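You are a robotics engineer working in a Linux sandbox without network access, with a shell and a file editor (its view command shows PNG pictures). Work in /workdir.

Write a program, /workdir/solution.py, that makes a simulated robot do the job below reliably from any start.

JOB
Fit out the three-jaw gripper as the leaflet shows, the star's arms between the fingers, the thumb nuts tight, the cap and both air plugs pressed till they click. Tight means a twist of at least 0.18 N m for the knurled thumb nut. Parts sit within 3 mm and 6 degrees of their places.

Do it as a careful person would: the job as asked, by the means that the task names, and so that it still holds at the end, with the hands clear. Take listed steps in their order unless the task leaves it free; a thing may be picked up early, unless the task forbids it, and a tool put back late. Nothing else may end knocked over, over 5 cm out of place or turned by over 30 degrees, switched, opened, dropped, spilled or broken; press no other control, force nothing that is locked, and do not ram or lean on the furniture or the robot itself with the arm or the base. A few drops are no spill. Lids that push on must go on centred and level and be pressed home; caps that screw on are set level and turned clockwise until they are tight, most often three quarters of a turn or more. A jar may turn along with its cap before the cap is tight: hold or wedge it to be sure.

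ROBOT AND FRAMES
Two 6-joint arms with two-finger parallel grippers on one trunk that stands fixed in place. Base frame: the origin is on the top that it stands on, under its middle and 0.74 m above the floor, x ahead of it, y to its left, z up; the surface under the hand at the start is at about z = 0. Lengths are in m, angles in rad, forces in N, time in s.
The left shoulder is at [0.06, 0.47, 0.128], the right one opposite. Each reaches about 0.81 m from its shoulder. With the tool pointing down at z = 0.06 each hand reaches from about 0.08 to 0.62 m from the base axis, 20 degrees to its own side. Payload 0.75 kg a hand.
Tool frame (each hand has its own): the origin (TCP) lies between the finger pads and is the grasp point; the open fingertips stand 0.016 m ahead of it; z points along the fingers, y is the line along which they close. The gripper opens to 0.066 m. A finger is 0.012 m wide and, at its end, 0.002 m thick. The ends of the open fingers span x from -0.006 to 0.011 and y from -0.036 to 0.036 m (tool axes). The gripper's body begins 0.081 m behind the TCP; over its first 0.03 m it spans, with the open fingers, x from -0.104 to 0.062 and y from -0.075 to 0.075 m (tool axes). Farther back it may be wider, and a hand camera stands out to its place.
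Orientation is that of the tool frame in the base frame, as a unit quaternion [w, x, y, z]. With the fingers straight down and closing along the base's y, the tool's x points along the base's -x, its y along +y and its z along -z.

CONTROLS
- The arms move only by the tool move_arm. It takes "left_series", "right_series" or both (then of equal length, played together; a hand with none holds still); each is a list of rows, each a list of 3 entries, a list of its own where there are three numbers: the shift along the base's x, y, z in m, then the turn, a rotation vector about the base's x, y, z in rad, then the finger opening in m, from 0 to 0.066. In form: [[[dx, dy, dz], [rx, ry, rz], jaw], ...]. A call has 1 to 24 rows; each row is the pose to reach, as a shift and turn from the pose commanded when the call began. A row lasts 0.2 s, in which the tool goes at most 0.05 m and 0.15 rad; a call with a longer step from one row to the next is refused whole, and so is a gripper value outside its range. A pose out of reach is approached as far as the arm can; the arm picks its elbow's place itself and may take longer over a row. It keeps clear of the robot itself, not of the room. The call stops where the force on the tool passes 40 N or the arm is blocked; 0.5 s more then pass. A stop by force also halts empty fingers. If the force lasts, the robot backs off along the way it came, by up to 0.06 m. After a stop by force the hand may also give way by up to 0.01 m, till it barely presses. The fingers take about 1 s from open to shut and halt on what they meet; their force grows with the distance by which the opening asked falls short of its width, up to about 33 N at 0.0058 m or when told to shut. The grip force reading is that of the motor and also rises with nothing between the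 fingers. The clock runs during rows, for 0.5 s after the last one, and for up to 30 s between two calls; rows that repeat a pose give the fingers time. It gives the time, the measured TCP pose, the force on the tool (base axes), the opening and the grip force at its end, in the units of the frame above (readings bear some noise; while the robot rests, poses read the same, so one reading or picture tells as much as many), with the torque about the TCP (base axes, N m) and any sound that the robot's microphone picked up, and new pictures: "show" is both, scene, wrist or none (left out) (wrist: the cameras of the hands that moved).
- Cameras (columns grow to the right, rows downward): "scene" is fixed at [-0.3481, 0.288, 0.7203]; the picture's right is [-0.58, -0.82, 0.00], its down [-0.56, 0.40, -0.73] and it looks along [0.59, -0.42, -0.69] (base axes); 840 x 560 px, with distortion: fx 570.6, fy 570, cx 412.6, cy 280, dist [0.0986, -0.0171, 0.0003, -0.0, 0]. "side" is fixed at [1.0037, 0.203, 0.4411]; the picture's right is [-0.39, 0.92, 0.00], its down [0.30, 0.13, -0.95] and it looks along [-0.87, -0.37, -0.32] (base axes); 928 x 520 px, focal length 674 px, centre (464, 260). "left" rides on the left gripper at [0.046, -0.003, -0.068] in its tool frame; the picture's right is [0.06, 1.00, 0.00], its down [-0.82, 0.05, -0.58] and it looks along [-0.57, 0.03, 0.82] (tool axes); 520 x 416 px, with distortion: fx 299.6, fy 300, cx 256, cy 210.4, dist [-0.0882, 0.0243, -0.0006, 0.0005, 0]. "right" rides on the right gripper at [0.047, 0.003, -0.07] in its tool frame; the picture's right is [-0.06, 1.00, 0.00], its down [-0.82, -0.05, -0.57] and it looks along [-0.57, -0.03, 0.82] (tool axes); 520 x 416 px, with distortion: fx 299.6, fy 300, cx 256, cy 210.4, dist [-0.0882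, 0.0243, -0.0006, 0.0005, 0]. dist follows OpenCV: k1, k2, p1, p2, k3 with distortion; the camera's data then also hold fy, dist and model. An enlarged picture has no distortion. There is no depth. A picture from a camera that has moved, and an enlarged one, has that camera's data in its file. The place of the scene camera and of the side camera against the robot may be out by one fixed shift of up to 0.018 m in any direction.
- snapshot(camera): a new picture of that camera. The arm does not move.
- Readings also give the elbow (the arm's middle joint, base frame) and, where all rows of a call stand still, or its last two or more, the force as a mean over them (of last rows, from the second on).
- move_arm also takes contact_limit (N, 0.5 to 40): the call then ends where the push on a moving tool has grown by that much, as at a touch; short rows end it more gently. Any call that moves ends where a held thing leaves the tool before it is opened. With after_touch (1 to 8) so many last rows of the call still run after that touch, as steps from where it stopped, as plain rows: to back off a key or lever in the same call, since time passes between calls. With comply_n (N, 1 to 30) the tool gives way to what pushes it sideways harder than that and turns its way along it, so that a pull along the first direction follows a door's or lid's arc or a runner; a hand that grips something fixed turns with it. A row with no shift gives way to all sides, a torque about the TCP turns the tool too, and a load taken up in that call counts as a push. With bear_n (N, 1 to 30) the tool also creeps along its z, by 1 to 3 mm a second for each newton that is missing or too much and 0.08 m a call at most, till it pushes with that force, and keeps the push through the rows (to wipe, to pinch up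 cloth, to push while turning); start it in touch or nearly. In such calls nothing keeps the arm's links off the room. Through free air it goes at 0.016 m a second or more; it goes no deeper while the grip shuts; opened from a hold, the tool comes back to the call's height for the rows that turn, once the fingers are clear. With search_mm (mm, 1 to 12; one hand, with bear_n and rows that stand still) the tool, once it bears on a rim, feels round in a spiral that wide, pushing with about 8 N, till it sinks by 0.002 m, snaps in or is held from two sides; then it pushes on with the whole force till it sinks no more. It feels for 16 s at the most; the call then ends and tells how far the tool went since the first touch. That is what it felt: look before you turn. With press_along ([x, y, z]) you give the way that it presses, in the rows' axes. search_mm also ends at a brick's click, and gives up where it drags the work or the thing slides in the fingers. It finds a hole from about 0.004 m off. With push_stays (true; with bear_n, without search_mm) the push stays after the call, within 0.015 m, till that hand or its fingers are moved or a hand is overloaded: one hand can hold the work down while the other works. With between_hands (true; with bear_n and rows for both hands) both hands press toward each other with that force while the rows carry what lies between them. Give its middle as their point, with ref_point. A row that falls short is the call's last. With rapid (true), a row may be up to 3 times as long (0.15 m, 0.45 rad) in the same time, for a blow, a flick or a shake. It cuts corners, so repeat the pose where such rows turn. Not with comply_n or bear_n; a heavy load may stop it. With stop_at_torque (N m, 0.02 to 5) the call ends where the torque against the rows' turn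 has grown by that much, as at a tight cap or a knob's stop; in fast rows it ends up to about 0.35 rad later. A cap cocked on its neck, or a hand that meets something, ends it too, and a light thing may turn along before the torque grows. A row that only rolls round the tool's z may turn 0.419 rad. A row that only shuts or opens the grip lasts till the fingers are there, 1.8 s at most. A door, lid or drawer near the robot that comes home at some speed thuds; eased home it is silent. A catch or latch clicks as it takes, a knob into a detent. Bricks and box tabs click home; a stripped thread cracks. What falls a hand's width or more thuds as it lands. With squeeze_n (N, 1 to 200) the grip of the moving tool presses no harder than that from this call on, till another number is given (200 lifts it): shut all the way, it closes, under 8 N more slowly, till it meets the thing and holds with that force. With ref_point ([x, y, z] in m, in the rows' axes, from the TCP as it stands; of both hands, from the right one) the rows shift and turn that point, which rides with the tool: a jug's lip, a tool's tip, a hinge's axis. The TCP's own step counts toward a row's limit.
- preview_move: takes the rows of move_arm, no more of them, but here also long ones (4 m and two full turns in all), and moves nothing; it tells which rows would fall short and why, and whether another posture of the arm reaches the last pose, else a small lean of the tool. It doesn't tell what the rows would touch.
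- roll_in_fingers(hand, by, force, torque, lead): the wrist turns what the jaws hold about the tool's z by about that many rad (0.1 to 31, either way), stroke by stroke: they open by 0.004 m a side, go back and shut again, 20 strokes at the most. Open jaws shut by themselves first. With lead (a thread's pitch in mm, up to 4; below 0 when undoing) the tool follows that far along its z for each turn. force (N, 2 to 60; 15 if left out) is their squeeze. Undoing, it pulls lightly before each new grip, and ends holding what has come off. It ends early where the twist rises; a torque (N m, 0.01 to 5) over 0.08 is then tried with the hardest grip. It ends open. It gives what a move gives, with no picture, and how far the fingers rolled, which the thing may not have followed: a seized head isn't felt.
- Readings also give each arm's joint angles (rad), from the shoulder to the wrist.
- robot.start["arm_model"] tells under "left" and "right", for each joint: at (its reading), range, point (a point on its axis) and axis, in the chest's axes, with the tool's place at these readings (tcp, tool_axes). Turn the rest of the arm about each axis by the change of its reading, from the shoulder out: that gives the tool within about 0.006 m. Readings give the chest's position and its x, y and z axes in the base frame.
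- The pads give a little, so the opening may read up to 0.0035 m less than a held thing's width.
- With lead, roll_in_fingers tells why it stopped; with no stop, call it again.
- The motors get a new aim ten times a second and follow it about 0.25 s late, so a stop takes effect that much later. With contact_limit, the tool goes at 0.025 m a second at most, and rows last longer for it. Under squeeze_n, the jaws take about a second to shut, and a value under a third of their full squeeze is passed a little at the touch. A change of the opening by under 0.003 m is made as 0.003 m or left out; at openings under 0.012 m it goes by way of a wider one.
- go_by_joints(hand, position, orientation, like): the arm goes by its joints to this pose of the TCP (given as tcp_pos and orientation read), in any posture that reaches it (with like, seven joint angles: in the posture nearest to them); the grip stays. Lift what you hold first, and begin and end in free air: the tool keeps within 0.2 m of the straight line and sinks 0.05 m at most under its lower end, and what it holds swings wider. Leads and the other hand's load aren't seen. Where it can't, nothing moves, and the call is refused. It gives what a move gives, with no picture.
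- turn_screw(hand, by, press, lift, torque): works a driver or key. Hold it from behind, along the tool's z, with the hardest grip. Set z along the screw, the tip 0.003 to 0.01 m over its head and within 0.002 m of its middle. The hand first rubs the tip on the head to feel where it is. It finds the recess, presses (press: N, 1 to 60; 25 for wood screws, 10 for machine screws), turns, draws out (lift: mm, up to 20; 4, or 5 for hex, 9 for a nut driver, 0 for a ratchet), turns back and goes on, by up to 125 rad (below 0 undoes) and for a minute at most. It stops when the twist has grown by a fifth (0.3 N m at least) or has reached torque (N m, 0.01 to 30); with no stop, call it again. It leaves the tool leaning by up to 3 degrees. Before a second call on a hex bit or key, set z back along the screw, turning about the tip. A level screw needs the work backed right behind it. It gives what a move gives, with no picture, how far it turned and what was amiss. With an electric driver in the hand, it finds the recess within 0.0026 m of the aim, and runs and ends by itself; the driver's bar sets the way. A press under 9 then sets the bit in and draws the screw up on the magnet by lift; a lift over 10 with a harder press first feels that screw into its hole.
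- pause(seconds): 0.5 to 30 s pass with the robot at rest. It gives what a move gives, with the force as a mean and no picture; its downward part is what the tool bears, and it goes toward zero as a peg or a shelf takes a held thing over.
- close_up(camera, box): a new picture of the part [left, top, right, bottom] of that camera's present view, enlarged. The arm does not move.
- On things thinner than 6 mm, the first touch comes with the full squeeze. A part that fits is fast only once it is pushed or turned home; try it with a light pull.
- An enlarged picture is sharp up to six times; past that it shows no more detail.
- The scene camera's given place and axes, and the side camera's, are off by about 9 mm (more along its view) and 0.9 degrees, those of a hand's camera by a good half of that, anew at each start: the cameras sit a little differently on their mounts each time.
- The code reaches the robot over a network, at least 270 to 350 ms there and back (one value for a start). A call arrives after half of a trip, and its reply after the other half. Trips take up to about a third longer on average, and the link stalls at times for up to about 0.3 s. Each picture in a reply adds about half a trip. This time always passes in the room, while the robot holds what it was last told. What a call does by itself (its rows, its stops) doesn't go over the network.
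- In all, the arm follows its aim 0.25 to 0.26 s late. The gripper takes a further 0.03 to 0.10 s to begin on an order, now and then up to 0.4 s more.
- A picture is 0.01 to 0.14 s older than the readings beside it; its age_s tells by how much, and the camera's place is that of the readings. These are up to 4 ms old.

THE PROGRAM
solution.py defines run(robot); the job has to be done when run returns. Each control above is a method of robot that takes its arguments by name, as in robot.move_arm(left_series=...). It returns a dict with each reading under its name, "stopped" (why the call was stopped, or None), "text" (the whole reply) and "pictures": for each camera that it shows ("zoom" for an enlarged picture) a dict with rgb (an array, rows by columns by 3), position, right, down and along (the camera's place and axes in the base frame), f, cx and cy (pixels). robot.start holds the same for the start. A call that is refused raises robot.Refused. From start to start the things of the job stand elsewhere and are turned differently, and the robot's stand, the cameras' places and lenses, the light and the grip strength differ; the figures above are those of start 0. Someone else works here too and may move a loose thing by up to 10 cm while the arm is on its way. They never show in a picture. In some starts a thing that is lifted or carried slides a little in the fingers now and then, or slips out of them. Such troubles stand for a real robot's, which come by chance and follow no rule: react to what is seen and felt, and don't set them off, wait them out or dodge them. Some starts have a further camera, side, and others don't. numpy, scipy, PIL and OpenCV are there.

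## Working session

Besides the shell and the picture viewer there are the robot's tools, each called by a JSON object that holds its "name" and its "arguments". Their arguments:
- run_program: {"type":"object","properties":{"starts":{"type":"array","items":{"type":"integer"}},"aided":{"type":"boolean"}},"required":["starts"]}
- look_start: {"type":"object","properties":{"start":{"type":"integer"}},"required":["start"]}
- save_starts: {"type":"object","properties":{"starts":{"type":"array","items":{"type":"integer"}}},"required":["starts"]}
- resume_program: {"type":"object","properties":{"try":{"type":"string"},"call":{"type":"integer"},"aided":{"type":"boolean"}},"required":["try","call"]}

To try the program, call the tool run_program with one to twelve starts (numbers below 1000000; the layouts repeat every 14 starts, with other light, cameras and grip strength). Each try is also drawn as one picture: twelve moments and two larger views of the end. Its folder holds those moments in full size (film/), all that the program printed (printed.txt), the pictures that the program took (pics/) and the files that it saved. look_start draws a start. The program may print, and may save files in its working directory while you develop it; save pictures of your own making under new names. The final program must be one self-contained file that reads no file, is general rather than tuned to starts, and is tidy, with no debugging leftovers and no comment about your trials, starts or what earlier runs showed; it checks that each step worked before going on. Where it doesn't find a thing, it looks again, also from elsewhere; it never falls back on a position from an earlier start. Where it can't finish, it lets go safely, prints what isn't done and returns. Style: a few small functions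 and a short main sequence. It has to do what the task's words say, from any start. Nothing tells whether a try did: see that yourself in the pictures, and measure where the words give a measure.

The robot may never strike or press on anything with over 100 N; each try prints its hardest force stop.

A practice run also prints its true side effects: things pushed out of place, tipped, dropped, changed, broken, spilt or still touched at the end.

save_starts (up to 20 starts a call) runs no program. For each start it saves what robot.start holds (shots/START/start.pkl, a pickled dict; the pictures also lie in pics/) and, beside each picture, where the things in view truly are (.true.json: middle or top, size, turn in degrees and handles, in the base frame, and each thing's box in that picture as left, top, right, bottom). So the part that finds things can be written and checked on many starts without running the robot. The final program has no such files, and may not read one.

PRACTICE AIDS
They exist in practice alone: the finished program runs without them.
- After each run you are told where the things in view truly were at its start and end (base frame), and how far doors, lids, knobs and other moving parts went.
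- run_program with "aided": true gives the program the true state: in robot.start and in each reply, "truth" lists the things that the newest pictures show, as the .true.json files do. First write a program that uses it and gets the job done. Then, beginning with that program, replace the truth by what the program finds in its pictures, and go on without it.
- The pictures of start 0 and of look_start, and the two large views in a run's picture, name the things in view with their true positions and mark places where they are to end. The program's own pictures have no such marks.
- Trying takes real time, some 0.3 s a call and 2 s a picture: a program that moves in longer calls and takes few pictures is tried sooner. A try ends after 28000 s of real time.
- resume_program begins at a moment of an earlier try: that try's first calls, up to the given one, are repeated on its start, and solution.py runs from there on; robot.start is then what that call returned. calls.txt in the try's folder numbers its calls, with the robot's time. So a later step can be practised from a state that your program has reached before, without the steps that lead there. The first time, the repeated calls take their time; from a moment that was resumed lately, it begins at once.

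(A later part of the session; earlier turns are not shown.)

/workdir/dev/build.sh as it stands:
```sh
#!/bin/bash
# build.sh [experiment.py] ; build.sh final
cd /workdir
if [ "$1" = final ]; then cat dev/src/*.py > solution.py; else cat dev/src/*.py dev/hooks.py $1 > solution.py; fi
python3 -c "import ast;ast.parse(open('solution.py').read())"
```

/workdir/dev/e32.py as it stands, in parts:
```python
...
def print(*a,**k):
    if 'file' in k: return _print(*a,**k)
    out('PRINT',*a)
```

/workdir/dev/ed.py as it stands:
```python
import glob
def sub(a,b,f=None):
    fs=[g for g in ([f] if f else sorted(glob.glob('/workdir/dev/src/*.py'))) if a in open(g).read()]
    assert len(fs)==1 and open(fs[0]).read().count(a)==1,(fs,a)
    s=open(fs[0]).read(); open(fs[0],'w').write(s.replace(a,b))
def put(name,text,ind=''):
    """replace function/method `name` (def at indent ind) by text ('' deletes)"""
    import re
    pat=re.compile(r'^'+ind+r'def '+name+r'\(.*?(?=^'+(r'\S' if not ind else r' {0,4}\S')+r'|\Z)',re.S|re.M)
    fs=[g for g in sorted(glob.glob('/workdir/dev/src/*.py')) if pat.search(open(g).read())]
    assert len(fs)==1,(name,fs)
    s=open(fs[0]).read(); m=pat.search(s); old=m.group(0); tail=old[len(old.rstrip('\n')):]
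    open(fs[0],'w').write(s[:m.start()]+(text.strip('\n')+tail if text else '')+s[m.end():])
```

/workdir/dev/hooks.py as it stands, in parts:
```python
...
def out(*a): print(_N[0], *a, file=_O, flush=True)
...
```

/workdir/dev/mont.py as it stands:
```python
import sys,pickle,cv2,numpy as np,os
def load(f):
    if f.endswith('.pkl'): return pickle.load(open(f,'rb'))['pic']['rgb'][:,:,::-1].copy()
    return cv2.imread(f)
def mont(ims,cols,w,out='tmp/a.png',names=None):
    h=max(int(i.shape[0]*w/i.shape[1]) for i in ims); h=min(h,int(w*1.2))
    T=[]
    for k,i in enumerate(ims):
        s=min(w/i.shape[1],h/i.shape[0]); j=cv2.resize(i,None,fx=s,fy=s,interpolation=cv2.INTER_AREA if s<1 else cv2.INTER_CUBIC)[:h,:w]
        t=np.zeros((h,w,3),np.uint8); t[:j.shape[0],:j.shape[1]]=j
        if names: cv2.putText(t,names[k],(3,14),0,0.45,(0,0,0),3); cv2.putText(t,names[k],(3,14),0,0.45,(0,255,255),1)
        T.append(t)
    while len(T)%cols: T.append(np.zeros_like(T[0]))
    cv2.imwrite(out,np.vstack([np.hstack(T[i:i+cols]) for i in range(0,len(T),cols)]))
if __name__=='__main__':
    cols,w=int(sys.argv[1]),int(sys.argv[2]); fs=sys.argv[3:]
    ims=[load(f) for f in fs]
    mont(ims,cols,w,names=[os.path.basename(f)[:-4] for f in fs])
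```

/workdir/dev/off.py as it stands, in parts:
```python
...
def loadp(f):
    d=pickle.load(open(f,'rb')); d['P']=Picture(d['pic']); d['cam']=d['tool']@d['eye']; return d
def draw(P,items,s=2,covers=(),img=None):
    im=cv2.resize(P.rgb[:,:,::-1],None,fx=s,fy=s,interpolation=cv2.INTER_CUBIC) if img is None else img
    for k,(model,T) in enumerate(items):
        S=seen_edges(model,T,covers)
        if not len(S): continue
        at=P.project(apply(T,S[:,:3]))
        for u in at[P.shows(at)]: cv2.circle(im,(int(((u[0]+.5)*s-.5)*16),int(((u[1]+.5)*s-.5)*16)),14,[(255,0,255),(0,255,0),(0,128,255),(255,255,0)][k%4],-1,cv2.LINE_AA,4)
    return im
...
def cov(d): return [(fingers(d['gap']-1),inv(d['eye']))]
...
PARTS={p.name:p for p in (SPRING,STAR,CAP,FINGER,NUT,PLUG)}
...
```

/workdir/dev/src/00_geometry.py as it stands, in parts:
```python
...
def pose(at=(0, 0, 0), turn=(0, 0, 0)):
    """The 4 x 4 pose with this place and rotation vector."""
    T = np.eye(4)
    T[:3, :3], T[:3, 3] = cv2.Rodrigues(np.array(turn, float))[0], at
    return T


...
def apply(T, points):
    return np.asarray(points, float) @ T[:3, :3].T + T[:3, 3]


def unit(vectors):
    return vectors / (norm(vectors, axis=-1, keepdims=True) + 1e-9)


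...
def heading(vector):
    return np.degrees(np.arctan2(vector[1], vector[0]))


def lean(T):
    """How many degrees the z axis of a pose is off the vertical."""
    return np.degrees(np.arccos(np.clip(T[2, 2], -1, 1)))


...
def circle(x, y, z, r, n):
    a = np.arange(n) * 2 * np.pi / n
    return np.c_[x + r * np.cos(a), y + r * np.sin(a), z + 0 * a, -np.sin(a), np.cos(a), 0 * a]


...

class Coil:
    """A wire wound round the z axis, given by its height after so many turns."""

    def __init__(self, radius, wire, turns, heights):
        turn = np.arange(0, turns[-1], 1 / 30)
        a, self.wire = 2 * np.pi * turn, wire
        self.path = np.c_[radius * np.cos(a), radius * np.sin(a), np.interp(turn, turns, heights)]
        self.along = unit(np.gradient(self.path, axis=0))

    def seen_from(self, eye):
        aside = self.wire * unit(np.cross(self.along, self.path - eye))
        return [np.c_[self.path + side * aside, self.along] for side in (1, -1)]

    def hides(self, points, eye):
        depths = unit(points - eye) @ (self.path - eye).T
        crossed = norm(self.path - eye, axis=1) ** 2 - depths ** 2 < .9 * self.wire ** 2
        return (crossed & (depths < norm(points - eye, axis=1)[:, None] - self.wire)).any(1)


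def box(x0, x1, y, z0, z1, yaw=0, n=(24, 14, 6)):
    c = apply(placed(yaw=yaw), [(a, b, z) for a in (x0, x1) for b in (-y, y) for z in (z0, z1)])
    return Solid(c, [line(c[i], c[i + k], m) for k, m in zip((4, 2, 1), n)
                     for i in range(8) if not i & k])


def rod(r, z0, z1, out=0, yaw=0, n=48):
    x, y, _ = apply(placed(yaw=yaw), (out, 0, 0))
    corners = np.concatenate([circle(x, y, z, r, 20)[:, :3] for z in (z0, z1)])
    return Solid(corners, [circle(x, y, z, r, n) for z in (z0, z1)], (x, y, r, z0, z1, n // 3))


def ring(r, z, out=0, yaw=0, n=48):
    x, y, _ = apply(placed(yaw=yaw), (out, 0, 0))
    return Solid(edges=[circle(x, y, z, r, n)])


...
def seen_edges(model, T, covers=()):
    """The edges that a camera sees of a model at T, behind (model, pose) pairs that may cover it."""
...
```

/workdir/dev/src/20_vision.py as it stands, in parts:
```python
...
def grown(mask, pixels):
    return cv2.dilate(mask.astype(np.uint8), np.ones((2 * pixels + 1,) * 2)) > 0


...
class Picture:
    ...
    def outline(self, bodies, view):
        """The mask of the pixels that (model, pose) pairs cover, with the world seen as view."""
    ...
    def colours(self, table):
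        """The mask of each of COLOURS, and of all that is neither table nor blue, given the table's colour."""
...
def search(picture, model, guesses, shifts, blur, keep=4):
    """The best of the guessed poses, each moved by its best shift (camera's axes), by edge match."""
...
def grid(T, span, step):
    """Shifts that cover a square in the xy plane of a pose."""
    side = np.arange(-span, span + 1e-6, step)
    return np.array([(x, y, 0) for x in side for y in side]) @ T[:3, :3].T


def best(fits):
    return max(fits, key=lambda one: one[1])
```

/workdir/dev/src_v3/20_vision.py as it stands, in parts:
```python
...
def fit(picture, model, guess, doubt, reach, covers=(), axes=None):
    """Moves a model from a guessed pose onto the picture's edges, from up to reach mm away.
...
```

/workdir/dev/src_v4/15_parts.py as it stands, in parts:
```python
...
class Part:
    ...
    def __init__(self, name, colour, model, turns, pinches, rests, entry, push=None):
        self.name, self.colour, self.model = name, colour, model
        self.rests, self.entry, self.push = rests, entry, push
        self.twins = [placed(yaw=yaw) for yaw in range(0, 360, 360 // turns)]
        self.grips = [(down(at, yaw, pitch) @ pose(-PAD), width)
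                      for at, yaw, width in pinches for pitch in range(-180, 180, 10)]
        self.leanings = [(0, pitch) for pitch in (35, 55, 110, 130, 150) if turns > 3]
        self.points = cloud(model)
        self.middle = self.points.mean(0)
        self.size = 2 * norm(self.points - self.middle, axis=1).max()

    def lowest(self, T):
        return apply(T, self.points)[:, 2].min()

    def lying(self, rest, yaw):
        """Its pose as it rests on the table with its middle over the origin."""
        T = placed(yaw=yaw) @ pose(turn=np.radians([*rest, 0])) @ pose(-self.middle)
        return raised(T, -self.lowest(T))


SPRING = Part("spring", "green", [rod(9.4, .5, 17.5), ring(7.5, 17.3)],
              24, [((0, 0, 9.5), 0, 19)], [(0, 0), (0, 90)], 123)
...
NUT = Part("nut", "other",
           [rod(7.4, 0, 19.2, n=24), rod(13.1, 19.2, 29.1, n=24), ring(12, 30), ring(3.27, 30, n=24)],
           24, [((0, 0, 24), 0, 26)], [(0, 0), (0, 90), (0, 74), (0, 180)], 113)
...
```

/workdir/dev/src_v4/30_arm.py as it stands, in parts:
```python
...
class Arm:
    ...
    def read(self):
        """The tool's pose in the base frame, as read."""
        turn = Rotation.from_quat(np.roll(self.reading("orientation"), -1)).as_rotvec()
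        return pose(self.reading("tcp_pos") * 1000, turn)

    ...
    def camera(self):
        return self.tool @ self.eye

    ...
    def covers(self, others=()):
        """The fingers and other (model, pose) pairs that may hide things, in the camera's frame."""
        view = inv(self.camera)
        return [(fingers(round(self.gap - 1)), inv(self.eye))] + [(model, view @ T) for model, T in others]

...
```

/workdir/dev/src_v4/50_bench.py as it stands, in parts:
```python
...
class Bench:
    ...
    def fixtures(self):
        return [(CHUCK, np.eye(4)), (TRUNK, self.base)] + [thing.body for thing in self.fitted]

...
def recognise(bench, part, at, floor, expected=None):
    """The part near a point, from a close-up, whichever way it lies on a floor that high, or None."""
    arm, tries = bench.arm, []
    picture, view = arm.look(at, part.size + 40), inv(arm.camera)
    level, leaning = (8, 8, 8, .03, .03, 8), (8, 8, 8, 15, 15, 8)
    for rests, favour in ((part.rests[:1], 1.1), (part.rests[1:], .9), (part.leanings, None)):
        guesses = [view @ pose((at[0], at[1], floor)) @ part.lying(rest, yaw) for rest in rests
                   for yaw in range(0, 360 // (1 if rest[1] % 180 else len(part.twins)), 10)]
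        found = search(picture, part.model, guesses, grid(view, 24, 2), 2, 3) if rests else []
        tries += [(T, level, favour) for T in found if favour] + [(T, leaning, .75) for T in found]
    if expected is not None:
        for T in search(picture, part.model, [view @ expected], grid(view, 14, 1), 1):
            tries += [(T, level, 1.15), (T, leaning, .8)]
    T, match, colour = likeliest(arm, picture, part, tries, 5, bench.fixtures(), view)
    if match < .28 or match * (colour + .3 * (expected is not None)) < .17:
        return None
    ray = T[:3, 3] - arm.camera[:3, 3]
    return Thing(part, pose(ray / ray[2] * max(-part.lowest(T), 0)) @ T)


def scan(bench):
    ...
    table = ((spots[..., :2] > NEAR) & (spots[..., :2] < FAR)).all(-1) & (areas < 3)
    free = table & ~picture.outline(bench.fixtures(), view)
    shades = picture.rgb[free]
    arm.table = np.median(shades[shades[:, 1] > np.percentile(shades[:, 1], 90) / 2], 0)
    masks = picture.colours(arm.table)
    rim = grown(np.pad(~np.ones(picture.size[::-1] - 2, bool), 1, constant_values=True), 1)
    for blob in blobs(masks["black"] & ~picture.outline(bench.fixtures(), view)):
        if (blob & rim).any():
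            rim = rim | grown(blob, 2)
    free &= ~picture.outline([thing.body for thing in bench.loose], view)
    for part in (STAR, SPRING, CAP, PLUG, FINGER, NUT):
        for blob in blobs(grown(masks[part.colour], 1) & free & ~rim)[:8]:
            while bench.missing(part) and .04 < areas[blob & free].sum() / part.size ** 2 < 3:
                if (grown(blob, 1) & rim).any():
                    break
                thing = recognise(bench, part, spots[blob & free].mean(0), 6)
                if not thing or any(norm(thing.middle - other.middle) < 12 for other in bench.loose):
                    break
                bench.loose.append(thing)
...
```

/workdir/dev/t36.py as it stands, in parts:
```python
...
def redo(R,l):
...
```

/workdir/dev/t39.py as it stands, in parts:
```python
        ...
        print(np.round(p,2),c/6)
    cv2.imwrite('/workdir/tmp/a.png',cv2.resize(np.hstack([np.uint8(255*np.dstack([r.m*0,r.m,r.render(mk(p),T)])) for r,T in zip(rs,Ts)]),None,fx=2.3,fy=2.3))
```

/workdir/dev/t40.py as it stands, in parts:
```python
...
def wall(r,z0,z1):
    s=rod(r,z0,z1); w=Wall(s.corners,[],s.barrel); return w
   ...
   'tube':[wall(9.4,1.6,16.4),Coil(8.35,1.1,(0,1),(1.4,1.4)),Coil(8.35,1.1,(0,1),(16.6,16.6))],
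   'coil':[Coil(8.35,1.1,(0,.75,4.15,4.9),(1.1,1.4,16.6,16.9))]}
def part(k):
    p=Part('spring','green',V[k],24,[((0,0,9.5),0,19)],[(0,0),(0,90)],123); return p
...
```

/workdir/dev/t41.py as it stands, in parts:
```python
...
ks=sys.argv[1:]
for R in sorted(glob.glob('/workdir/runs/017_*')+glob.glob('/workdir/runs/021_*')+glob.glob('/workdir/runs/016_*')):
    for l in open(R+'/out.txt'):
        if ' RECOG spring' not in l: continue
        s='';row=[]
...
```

```bash
cd /workdir/dev; python3 - <<'E'
s=open('t40.py').read()
s=s.replace("   'coil':[","   'plain':[wall(9.45,1.4,16.6)]+[ring(r,z,n=36) for r in (7.2,9.5) for z in (1.2,16.8)],\n   'coil':[")
open('t40.py','w').write(s)
E
cat > t42.py <<'E'
from off import *
import off,t36,t40,re
from t40 import V,part
l0=off.likeliest; last=[]
def lk(*a):
    r=l0(*a); last[:]=r; return r
off.likeliest=lk
ims=[]
for R,ns in (('021_29',(94,97,112,118)),('021_32',(49,64)),('016_32',(47,62)),('021_38',(39,115)),('017_35',(48,65)),('021_30',(39,67))):
    R='/workdir/runs/'+R.replace('_','_start')
    for l in open(R+'/out.txt'):
        if ' RECOG spring' not in l or int(l.split()[0]) not in ns: continue
        s='';row=[]
        for k in sys.argv[1:]:
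            p=part(k); PARTS['spring']=p
            n,_,d,old,r,hover,t=t36.redo(R,l); T,m,c=last
            s+=' | %s %3.0f %4.0f m%.2f c%.2f'%(' '.join('%4.0f'%x for x in apply(T,p.middle)),lean(T),heading(T[:,2]) if lean(T)>3 else 0,m,c)
            row.append(draw(d['P'],[(p.model,inv(d['cam'])@T)],1,cov(d))[78:338,130:390])
        print(R[14:].replace('start',''),n,'h' if hover else ' ',s,flush=True); ims.append(np.vstack(row))
cv2.imwrite('/workdir/tmp/a.png',np.vstack([np.hstack(ims[:7]),np.hstack(ims[7:])]))
E
python3 t42.py tube plain
```

```text
021_29 94    | -130  276   12  90  -35 m0.22 c0.61 | -129  276   10  63  -50 m0.22 c0.55
021_29 97    | -129  278    7  90  -37 m0.34 c0.57 | -131  278   12  89  -36 m0.32 c0.49
021_29 112 h  | -128  277   12  90  144 m0.21 c0.65 | -128  278    8  57  -40 m0.15 c0.60
021_29 118 h  | -128  277    8  90  144 m0.51 c0.87 | -129  277   12  77  143 m0.45 c0.85
021_32 49    |  193  286   11 144 -128 m0.49 c0.51 |  193  285   11 146 -125 m0.43 c0.52
021_32 64 h  |  192  285   11  40   52 m0.40 c0.86 |  191  285   11  40   51 m0.33 c0.86
016_32 47    |  192  285   11  38   52 m0.52 c0.50 |  188  284   17 146 -125 m0.47 c0.51
016_32 62 h  |  191  285   13  40   52 m0.46 c0.87 |  191  285   13  40   52 m0.39 c0.86
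021_38 39    | -134  162   13   0    0 m0.20 c0.14 | -141  165   16  41   98 m0.43 c0.00
021_38 115 h  | -194  185   14   0    0 m0.02 c0.00 | -195  189   13  90  158 m0.02 c0.00
017_35 48    |  206  306    9   0    0 m0.49 c0.82 |  206  307    8   0    0 m0.34 c0.82
017_35 65 h  |  183  295   14 106  100 m0.37 c0.00 |  185  295   11  98 -169 m0.34 c0.00
021_30 39    |  -17 -111   11   0    0 m0.61 c0.75 |  -17 -110   10   0    0 m0.56 c0.75
021_30 67 h  |  -18 -108   10   0    0 m0.54 c0.83 |  -20 -107    9   6 -104 m0.43 c0.83
```

View /workdir/tmp/a.png

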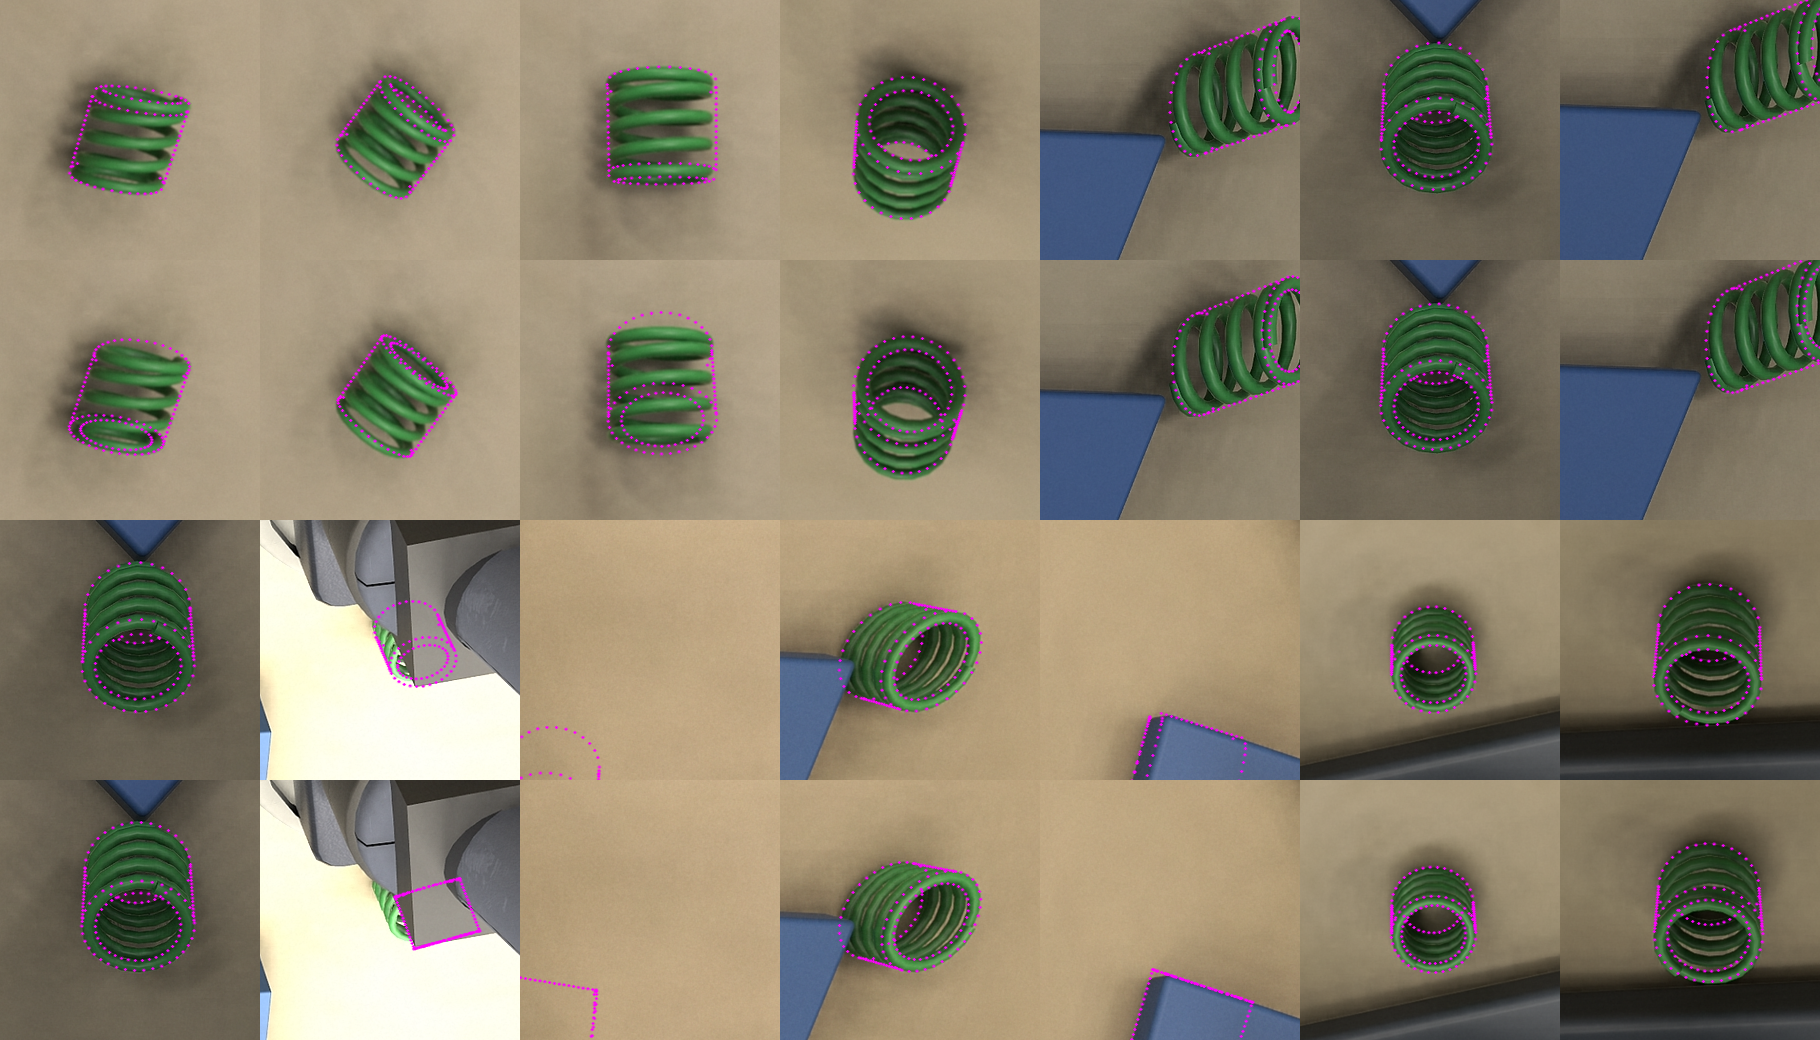

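```bash
cd /workdir/dev; python3 - <<'E'
from ed import *
import re
f='src/00_geometry.py'; s=open(f).read()
a=s.index('class Coil:'); b=s.index('def box(x0')
s=s[:a]+s[b:]
s=s.replace('''def ring(r, z, out''','''class Tube(Solid):
    """An open round wall with rounded rims, which is how a wound spring looks."""

    def __init__(self, r, wire, z0, z1):
        hull = rod(r + wire, z0, z1)
        super().__init__(hull.corners, barrel=hull.barrel)
        self.r, self.wire, self.ends = r, wire, (z0, z1)

    def seen_from(self, eye):
        at, along = np.hsplit(np.concatenate([circle(0, 0, z, self.r, 30) for z in self.ends]), 2)
        aside = self.wire * unit(np.cross(along, at - eye))
        return super().seen_from(eye) + [np.c_[at + aside, along], np.c_[at - aside, along]]

    def hides(self, points, eye):
        rays = (eye - points) / (norm((eye - points)[:, :2], axis=1, keepdims=True) + 1e-9)
        nearest = -(rays * points)[:, :2].sum(1)
        chord = np.sqrt(np.maximum(nearest ** 2 + self.r ** 2 - norm(points[:, :2], axis=1) ** 2, 0))
        crossings = np.array([nearest - chord, nearest + chord])
        z = points[:, 2] + crossings * rays[:, 2]
        return ((chord > 0) & (crossings > 0) & (z > self.ends[0]) & (z < self.ends[1])).any(0)


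def ring(r, z, out''')
open(f,'w').write(s)
sub('[rod(9.4, .5, 17.5), ring(7.5, 17.3)]','[Tube(8.35, 1.1, 1.4, 16.6)]')
sub('150) if turns > 3]','150) if turns > 3 and pitch < rests[-1][1]]')
sub('if match < .28 or','if match < .2 or')
sub('''            rim = rim | grown(blob, 2)
''','''            rim = rim | grown(blob, 2)
    rim |= picture.outline(arm.covers(), np.eye(4))
''')
E
cat > t43.py <<'E'
"""t43.py RUN:n,n : redo recognise, show result even if rejected"""
from off import *
import off,t36
l0=off.likeliest; last=[]
def lk(*a):
    r=l0(*a); last[:]=r; return r
off.likeliest=lk
ims=[]
for a in sys.argv[1:]:
    R,ns=a.split(':'); ns=ns.split(','); R='/workdir/runs/'+R.replace('_','_start')
    for l in open(R+'/out.txt'):
        if ' RECOG ' not in l or l.split()[0] not in ns: continue
        n,p,d,old,r,hover,t=t36.redo(R,l); T,m,c=last
        print(R[14:].replace('start',''),n,p.name,'h' if hover else ' ','%s %3.0f %4.0f m%.2f c%.2f'%(' '.join('%4.0f'%x for x in apply(T,p.middle)),lean(T),heading(T[:,2]) if lean(T)>3 else 0,m,c),bool(r),flush=True)
        ims.append(draw(d['P'],[(p.model,inv(d['cam'])@T)],1,cov(d))[48:368,100:420])
while len(ims)%6: ims.append(ims[0]*0)
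cv2.imwrite('/workdir/tmp/a.png',np.vstack([np.hstack(ims[i:i+6]) for i in range(0,len(ims),6)]))
E
python3 t43.py 021_29:94,97,112,118 021_32:49,64 016_32:47,62 021_38:768 021_39:602,606,652
```

```text
021_29 94 spring   -130  276   12  90  145 m0.21 c0.70 False
021_29 97 spring   -132  278   17  91  -36 m0.39 c0.76 True
021_29 112 spring h -130  279    6  70  147 m0.30 c0.69 True
021_29 118 spring h -128  276    8  90  144 m0.50 c0.87 True
021_32 49 spring    191  285   14  38   52 m0.51 c0.73 True
021_32 64 spring h  192  285   11  40   52 m0.40 c0.86 True
016_32 47 spring    191  285   13  38   52 m0.53 c0.73 True
016_32 62 spring h  191  285   12  40   52 m0.41 c0.87 True
021_38 768 nut     13   94   14 122  -86 m0.46 c0.24 False
021_39 602 nut    -27  116   20   0    0 m0.13 c0.31 False
021_39 606 nut    -23  117   24   0    0 m0.11 c0.37 False
021_39 652 nut    -28  122   29   0    0 m0.14 c0.27 False
```

View /workdir/tmp/a.png

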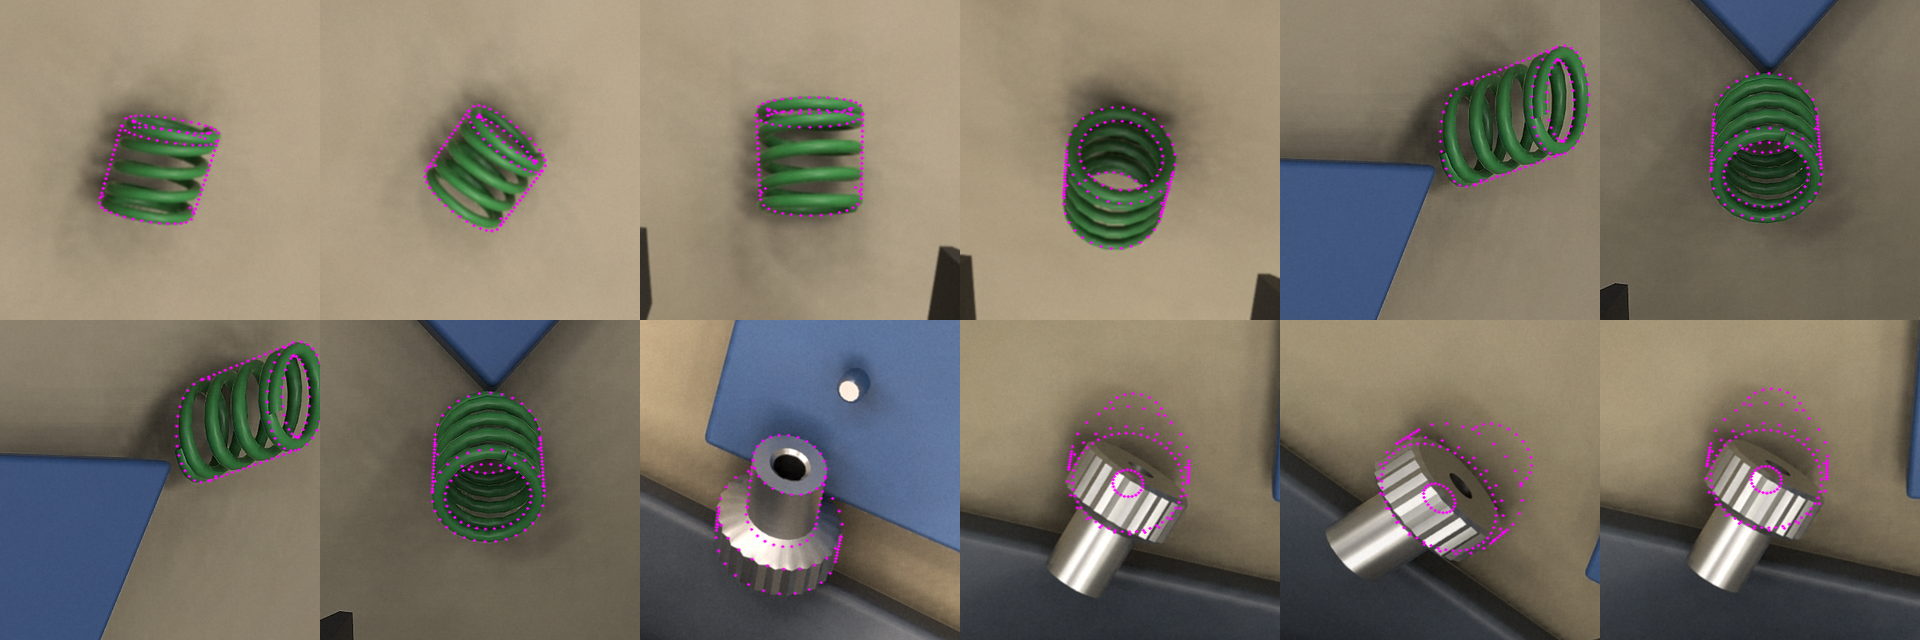

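```bash
cd /workdir/dev; cat > t44.py <<'E'
from off import *
import off,t36
ims=[]
R='/workdir/runs/021_start39'
for l in open(R+'/out.txt'):
    if ' RECOG ' not in l or l.split()[0] not in ('602','606','652'): continue
    import re
    n=int(l.split()[0]); d=loadp(f'{R}/p{n:04d}.pkl'); at=np.array(re.search(r'\[([^]]*)\]',l)[1].split(),float); P=d['P']; view=inv(d['cam']); B=t36.B(d)
    G=[view@pose((at[0],at[1],6))@NUT.lying(r,y) for r in NUT.rests+NUT.leanings for y in range(0,360,10)]
    S=search(P,NUT.model,G,grid(view,24,2),2,40)
    F=[fit(P,NUT.model,T,(8,8,8,15,15,8),5,B.arm.covers(B.fixtures()),view) for T in S]
    print(n,at,[(round(lean(d['cam']@T)),round(m,2)) for T,m in F])
    T,m=best(F); ims.append(draw(P,[(NUT.model,T)],1))
    ims.append(draw(P,[(NUT.model,S[0])],1))
cv2.imwrite('/workdir/tmp/a.png',np.vstack([np.hstack(ims[::2]),np.hstack(ims[1::2])]))
E
python3 t44.py | sed 's/np.float64//g'
```

```text
602 [-29. 110.  18.] [(77, (0.2)), (77, (0.22)), (104, (0.48)), (85, (0.12)), (73, (0.12)), (92, (0.16)), (141, (0.13)), (112, (0.06)), (88, (0.12)), (114, (0.29)), (86, (0.03)), (79, (0.17)), (73, (0.18)), (104, (0.51)), (151, (0.19)), (92, (0.08)), (60, (0.06)), (151, (0.26)), (152, (0.06)), (60, (0.09)), (148, (0.23)), (113, (0.18)), (109, (0.07)), (160, (0.13)), (146, (0.08)), (72, (0.21)), (73, (0.24)), (118, (0.2)), (114, (0.33)), (104, (0.49)), (34, (0.11)), (91, (0.15)), (162, (0.11)), (60, (0.09)), (144, (0.18)), (147, (0.16)), (79, (0.13)), (86, (0.04)), (114, (0.28)), (149, (0.18))]
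606 [-27. 112.  18.] [(93, (0.31)), (86, (0.35)), (92, (0.24)), (105, (0.38)), (75, (0.22)), (91, (0.17)), (78, (0.16)), (144, (0.25)), (105, (0.36)), (71, (0.14)), (177, (0.19)), (177, (0.19)), (177, (0.19)), (177, (0.21)), (177, (0.19)), (177, (0.19)), (177, (0.19)), (177, (0.18)), (105, (0.37)), (177, (0.14)), (177, (0.15)), (178, (0.19)), (177, (0.19)), (177, (0.14)), (175, (0.18)), (148, (0.18)), (176, (0.12)), (177, (0.19)), (177, (0.19)), (177, (0.19)), (177, (0.14)), (177, (0.14)), (178, (0.18)), (171, (0.12)), (56, (0.1)), (177, (0.13)), (177, (0.17)), (74, (0.12)), (177, (0.17)), (177, (0.11))]
652 [-28. 110.  18.] [(77, (0.2)), (85, (0.13)), (77, (0.21)), (104, (0.46)), (91, (0.19)), (111, (0.08)), (90, (0.17)), (73, (0.11)), (108, (0.22)), (151, (0.25)), (60, (0.13)), (72, (0.12)), (74, (0.2)), (87, (0.03)), (149, (0.18)), (104, (0.47)), (146, (0.12)), (60, (0.13)), (89, (0.07)), (105, (0.13)), (149, (0.17)), (160, (0.17)), (153, (0.07)), (73, (0.24)), (101, (0.33)), (148, (0.18)), (104, (0.47)), (109, (0.1)), (60, (0.13)), (77, (0.08)), (159, (0.15)), (115, (0.32)), (151, (0.15)), (152, (0.22)), (164, (0.12)), (79, (0.15)), (163, (0.13)), (118, (0.17)), (158, (0.14)), (74, (0.21))]
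```

View /workdir/tmp/a.png

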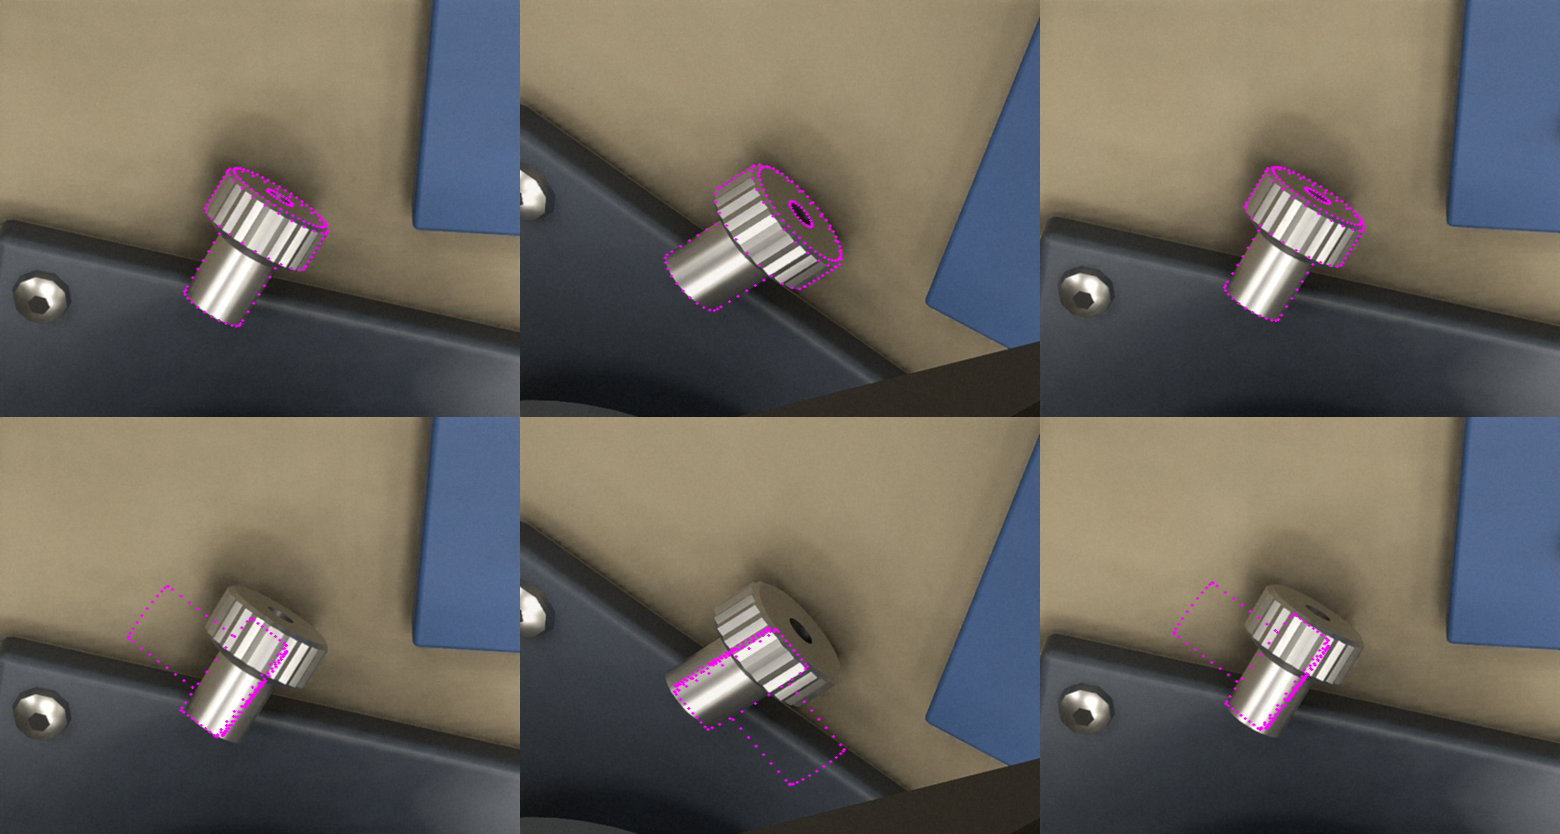

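```bash
cd /workdir/dev; cat > t45.py <<'E'
"""collect all candidate fits of recognise for tuning"""
from off import *
import off,t36,re
C=[]
def lk(arm, picture, part, tries, reach, bodies, axes):
    coloured, covers, found = picture.colours(arm.table)[part.colour], arm.covers(bodies), []
    fx=picture.outline(covers,np.eye(4))
    for guess, doubt, favour in tries:
        T, match = fit(picture, part.model, guess, doubt, reach, covers, axes)
        body = picture.outline([(part.model, T)], np.eye(4))
        border = grown(body, int(4 * picture.focal[0] / norm(T[:3, 3]))) & ~body
        vis=len(seen_edges(part.model,T,covers))/len(seen_edges(part.model,T))
        found.append(dict(T=arm.camera@T,m=match,f=favour,low=part.lowest(arm.camera@T),vis=vis,c=[[(a&x).sum() for x in (a,coloured,fx,coloured&fx)] for a in (body,border)]))
    C[:]=found
    return found[0]['T'],0,0
off.likeliest=lk
A=[]
for R in sorted(glob.glob('/workdir/runs/021_*')+glob.glob('/workdir/runs/017_*')):
    seen=[]
    for l in open(R+'/out.txt'):
        if ' RECOG ' not in l: continue
        key=(l.split()[2],np.array(re.search(r'\[([^]]*)\]',l)[1].split(),float),'None' in l,'array' in l)
        if any(k[0]==key[0] and k[2:]==key[2:] and norm(k[1]-key[1])<3 for k in seen): continue
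        seen.append(key)
        try: n,p,d,old,r,hover,t=t36.redo(R,l)
        except Exception as e: print(R,l[:40],e); continue
        A.append((R,n,p.name,old,hover,list(C)))
    pickle.dump(A,open('/workdir/tmp/cands.pkl','wb')); print(R,len(A),flush=True)
E
OMP_NUM_THREADS=1 nohup nice -n 15 python3 t45.py > ../tmp/o2.txt 2>&1 &
cd /workdir; dev/build.sh; cat dev/sum.sh
```

```text
#!/bin/bash
# sum.sh RUN : one compact line per event
for d in /workdir/runs/$1_start*; do echo -n "== ${d##*_}: "; awk '
/ STEP /{printf "| %s@%s ",$3,$1} / LOWER .*False/{printf "x "} / TIGHTEN /{printf "T%s ",substr($3,1,1)} / STAND /{printf "S%s ",substr($3,1,1)}
/ PLAN /{printf "P%s ",($6=="None")?"0":substr($6,3,1) ($8 ~ /^0\/0/ ? "" : substr($8,1,length($8)-2))} / PRINT /{$1="";$2="";gsub(/Trying again: /,"");printf "<%s> ",substr($0,3,60)} / CRASH/{printf "CRASH "} / END /{print "END",$1,$4}' $d/out.txt; done
```

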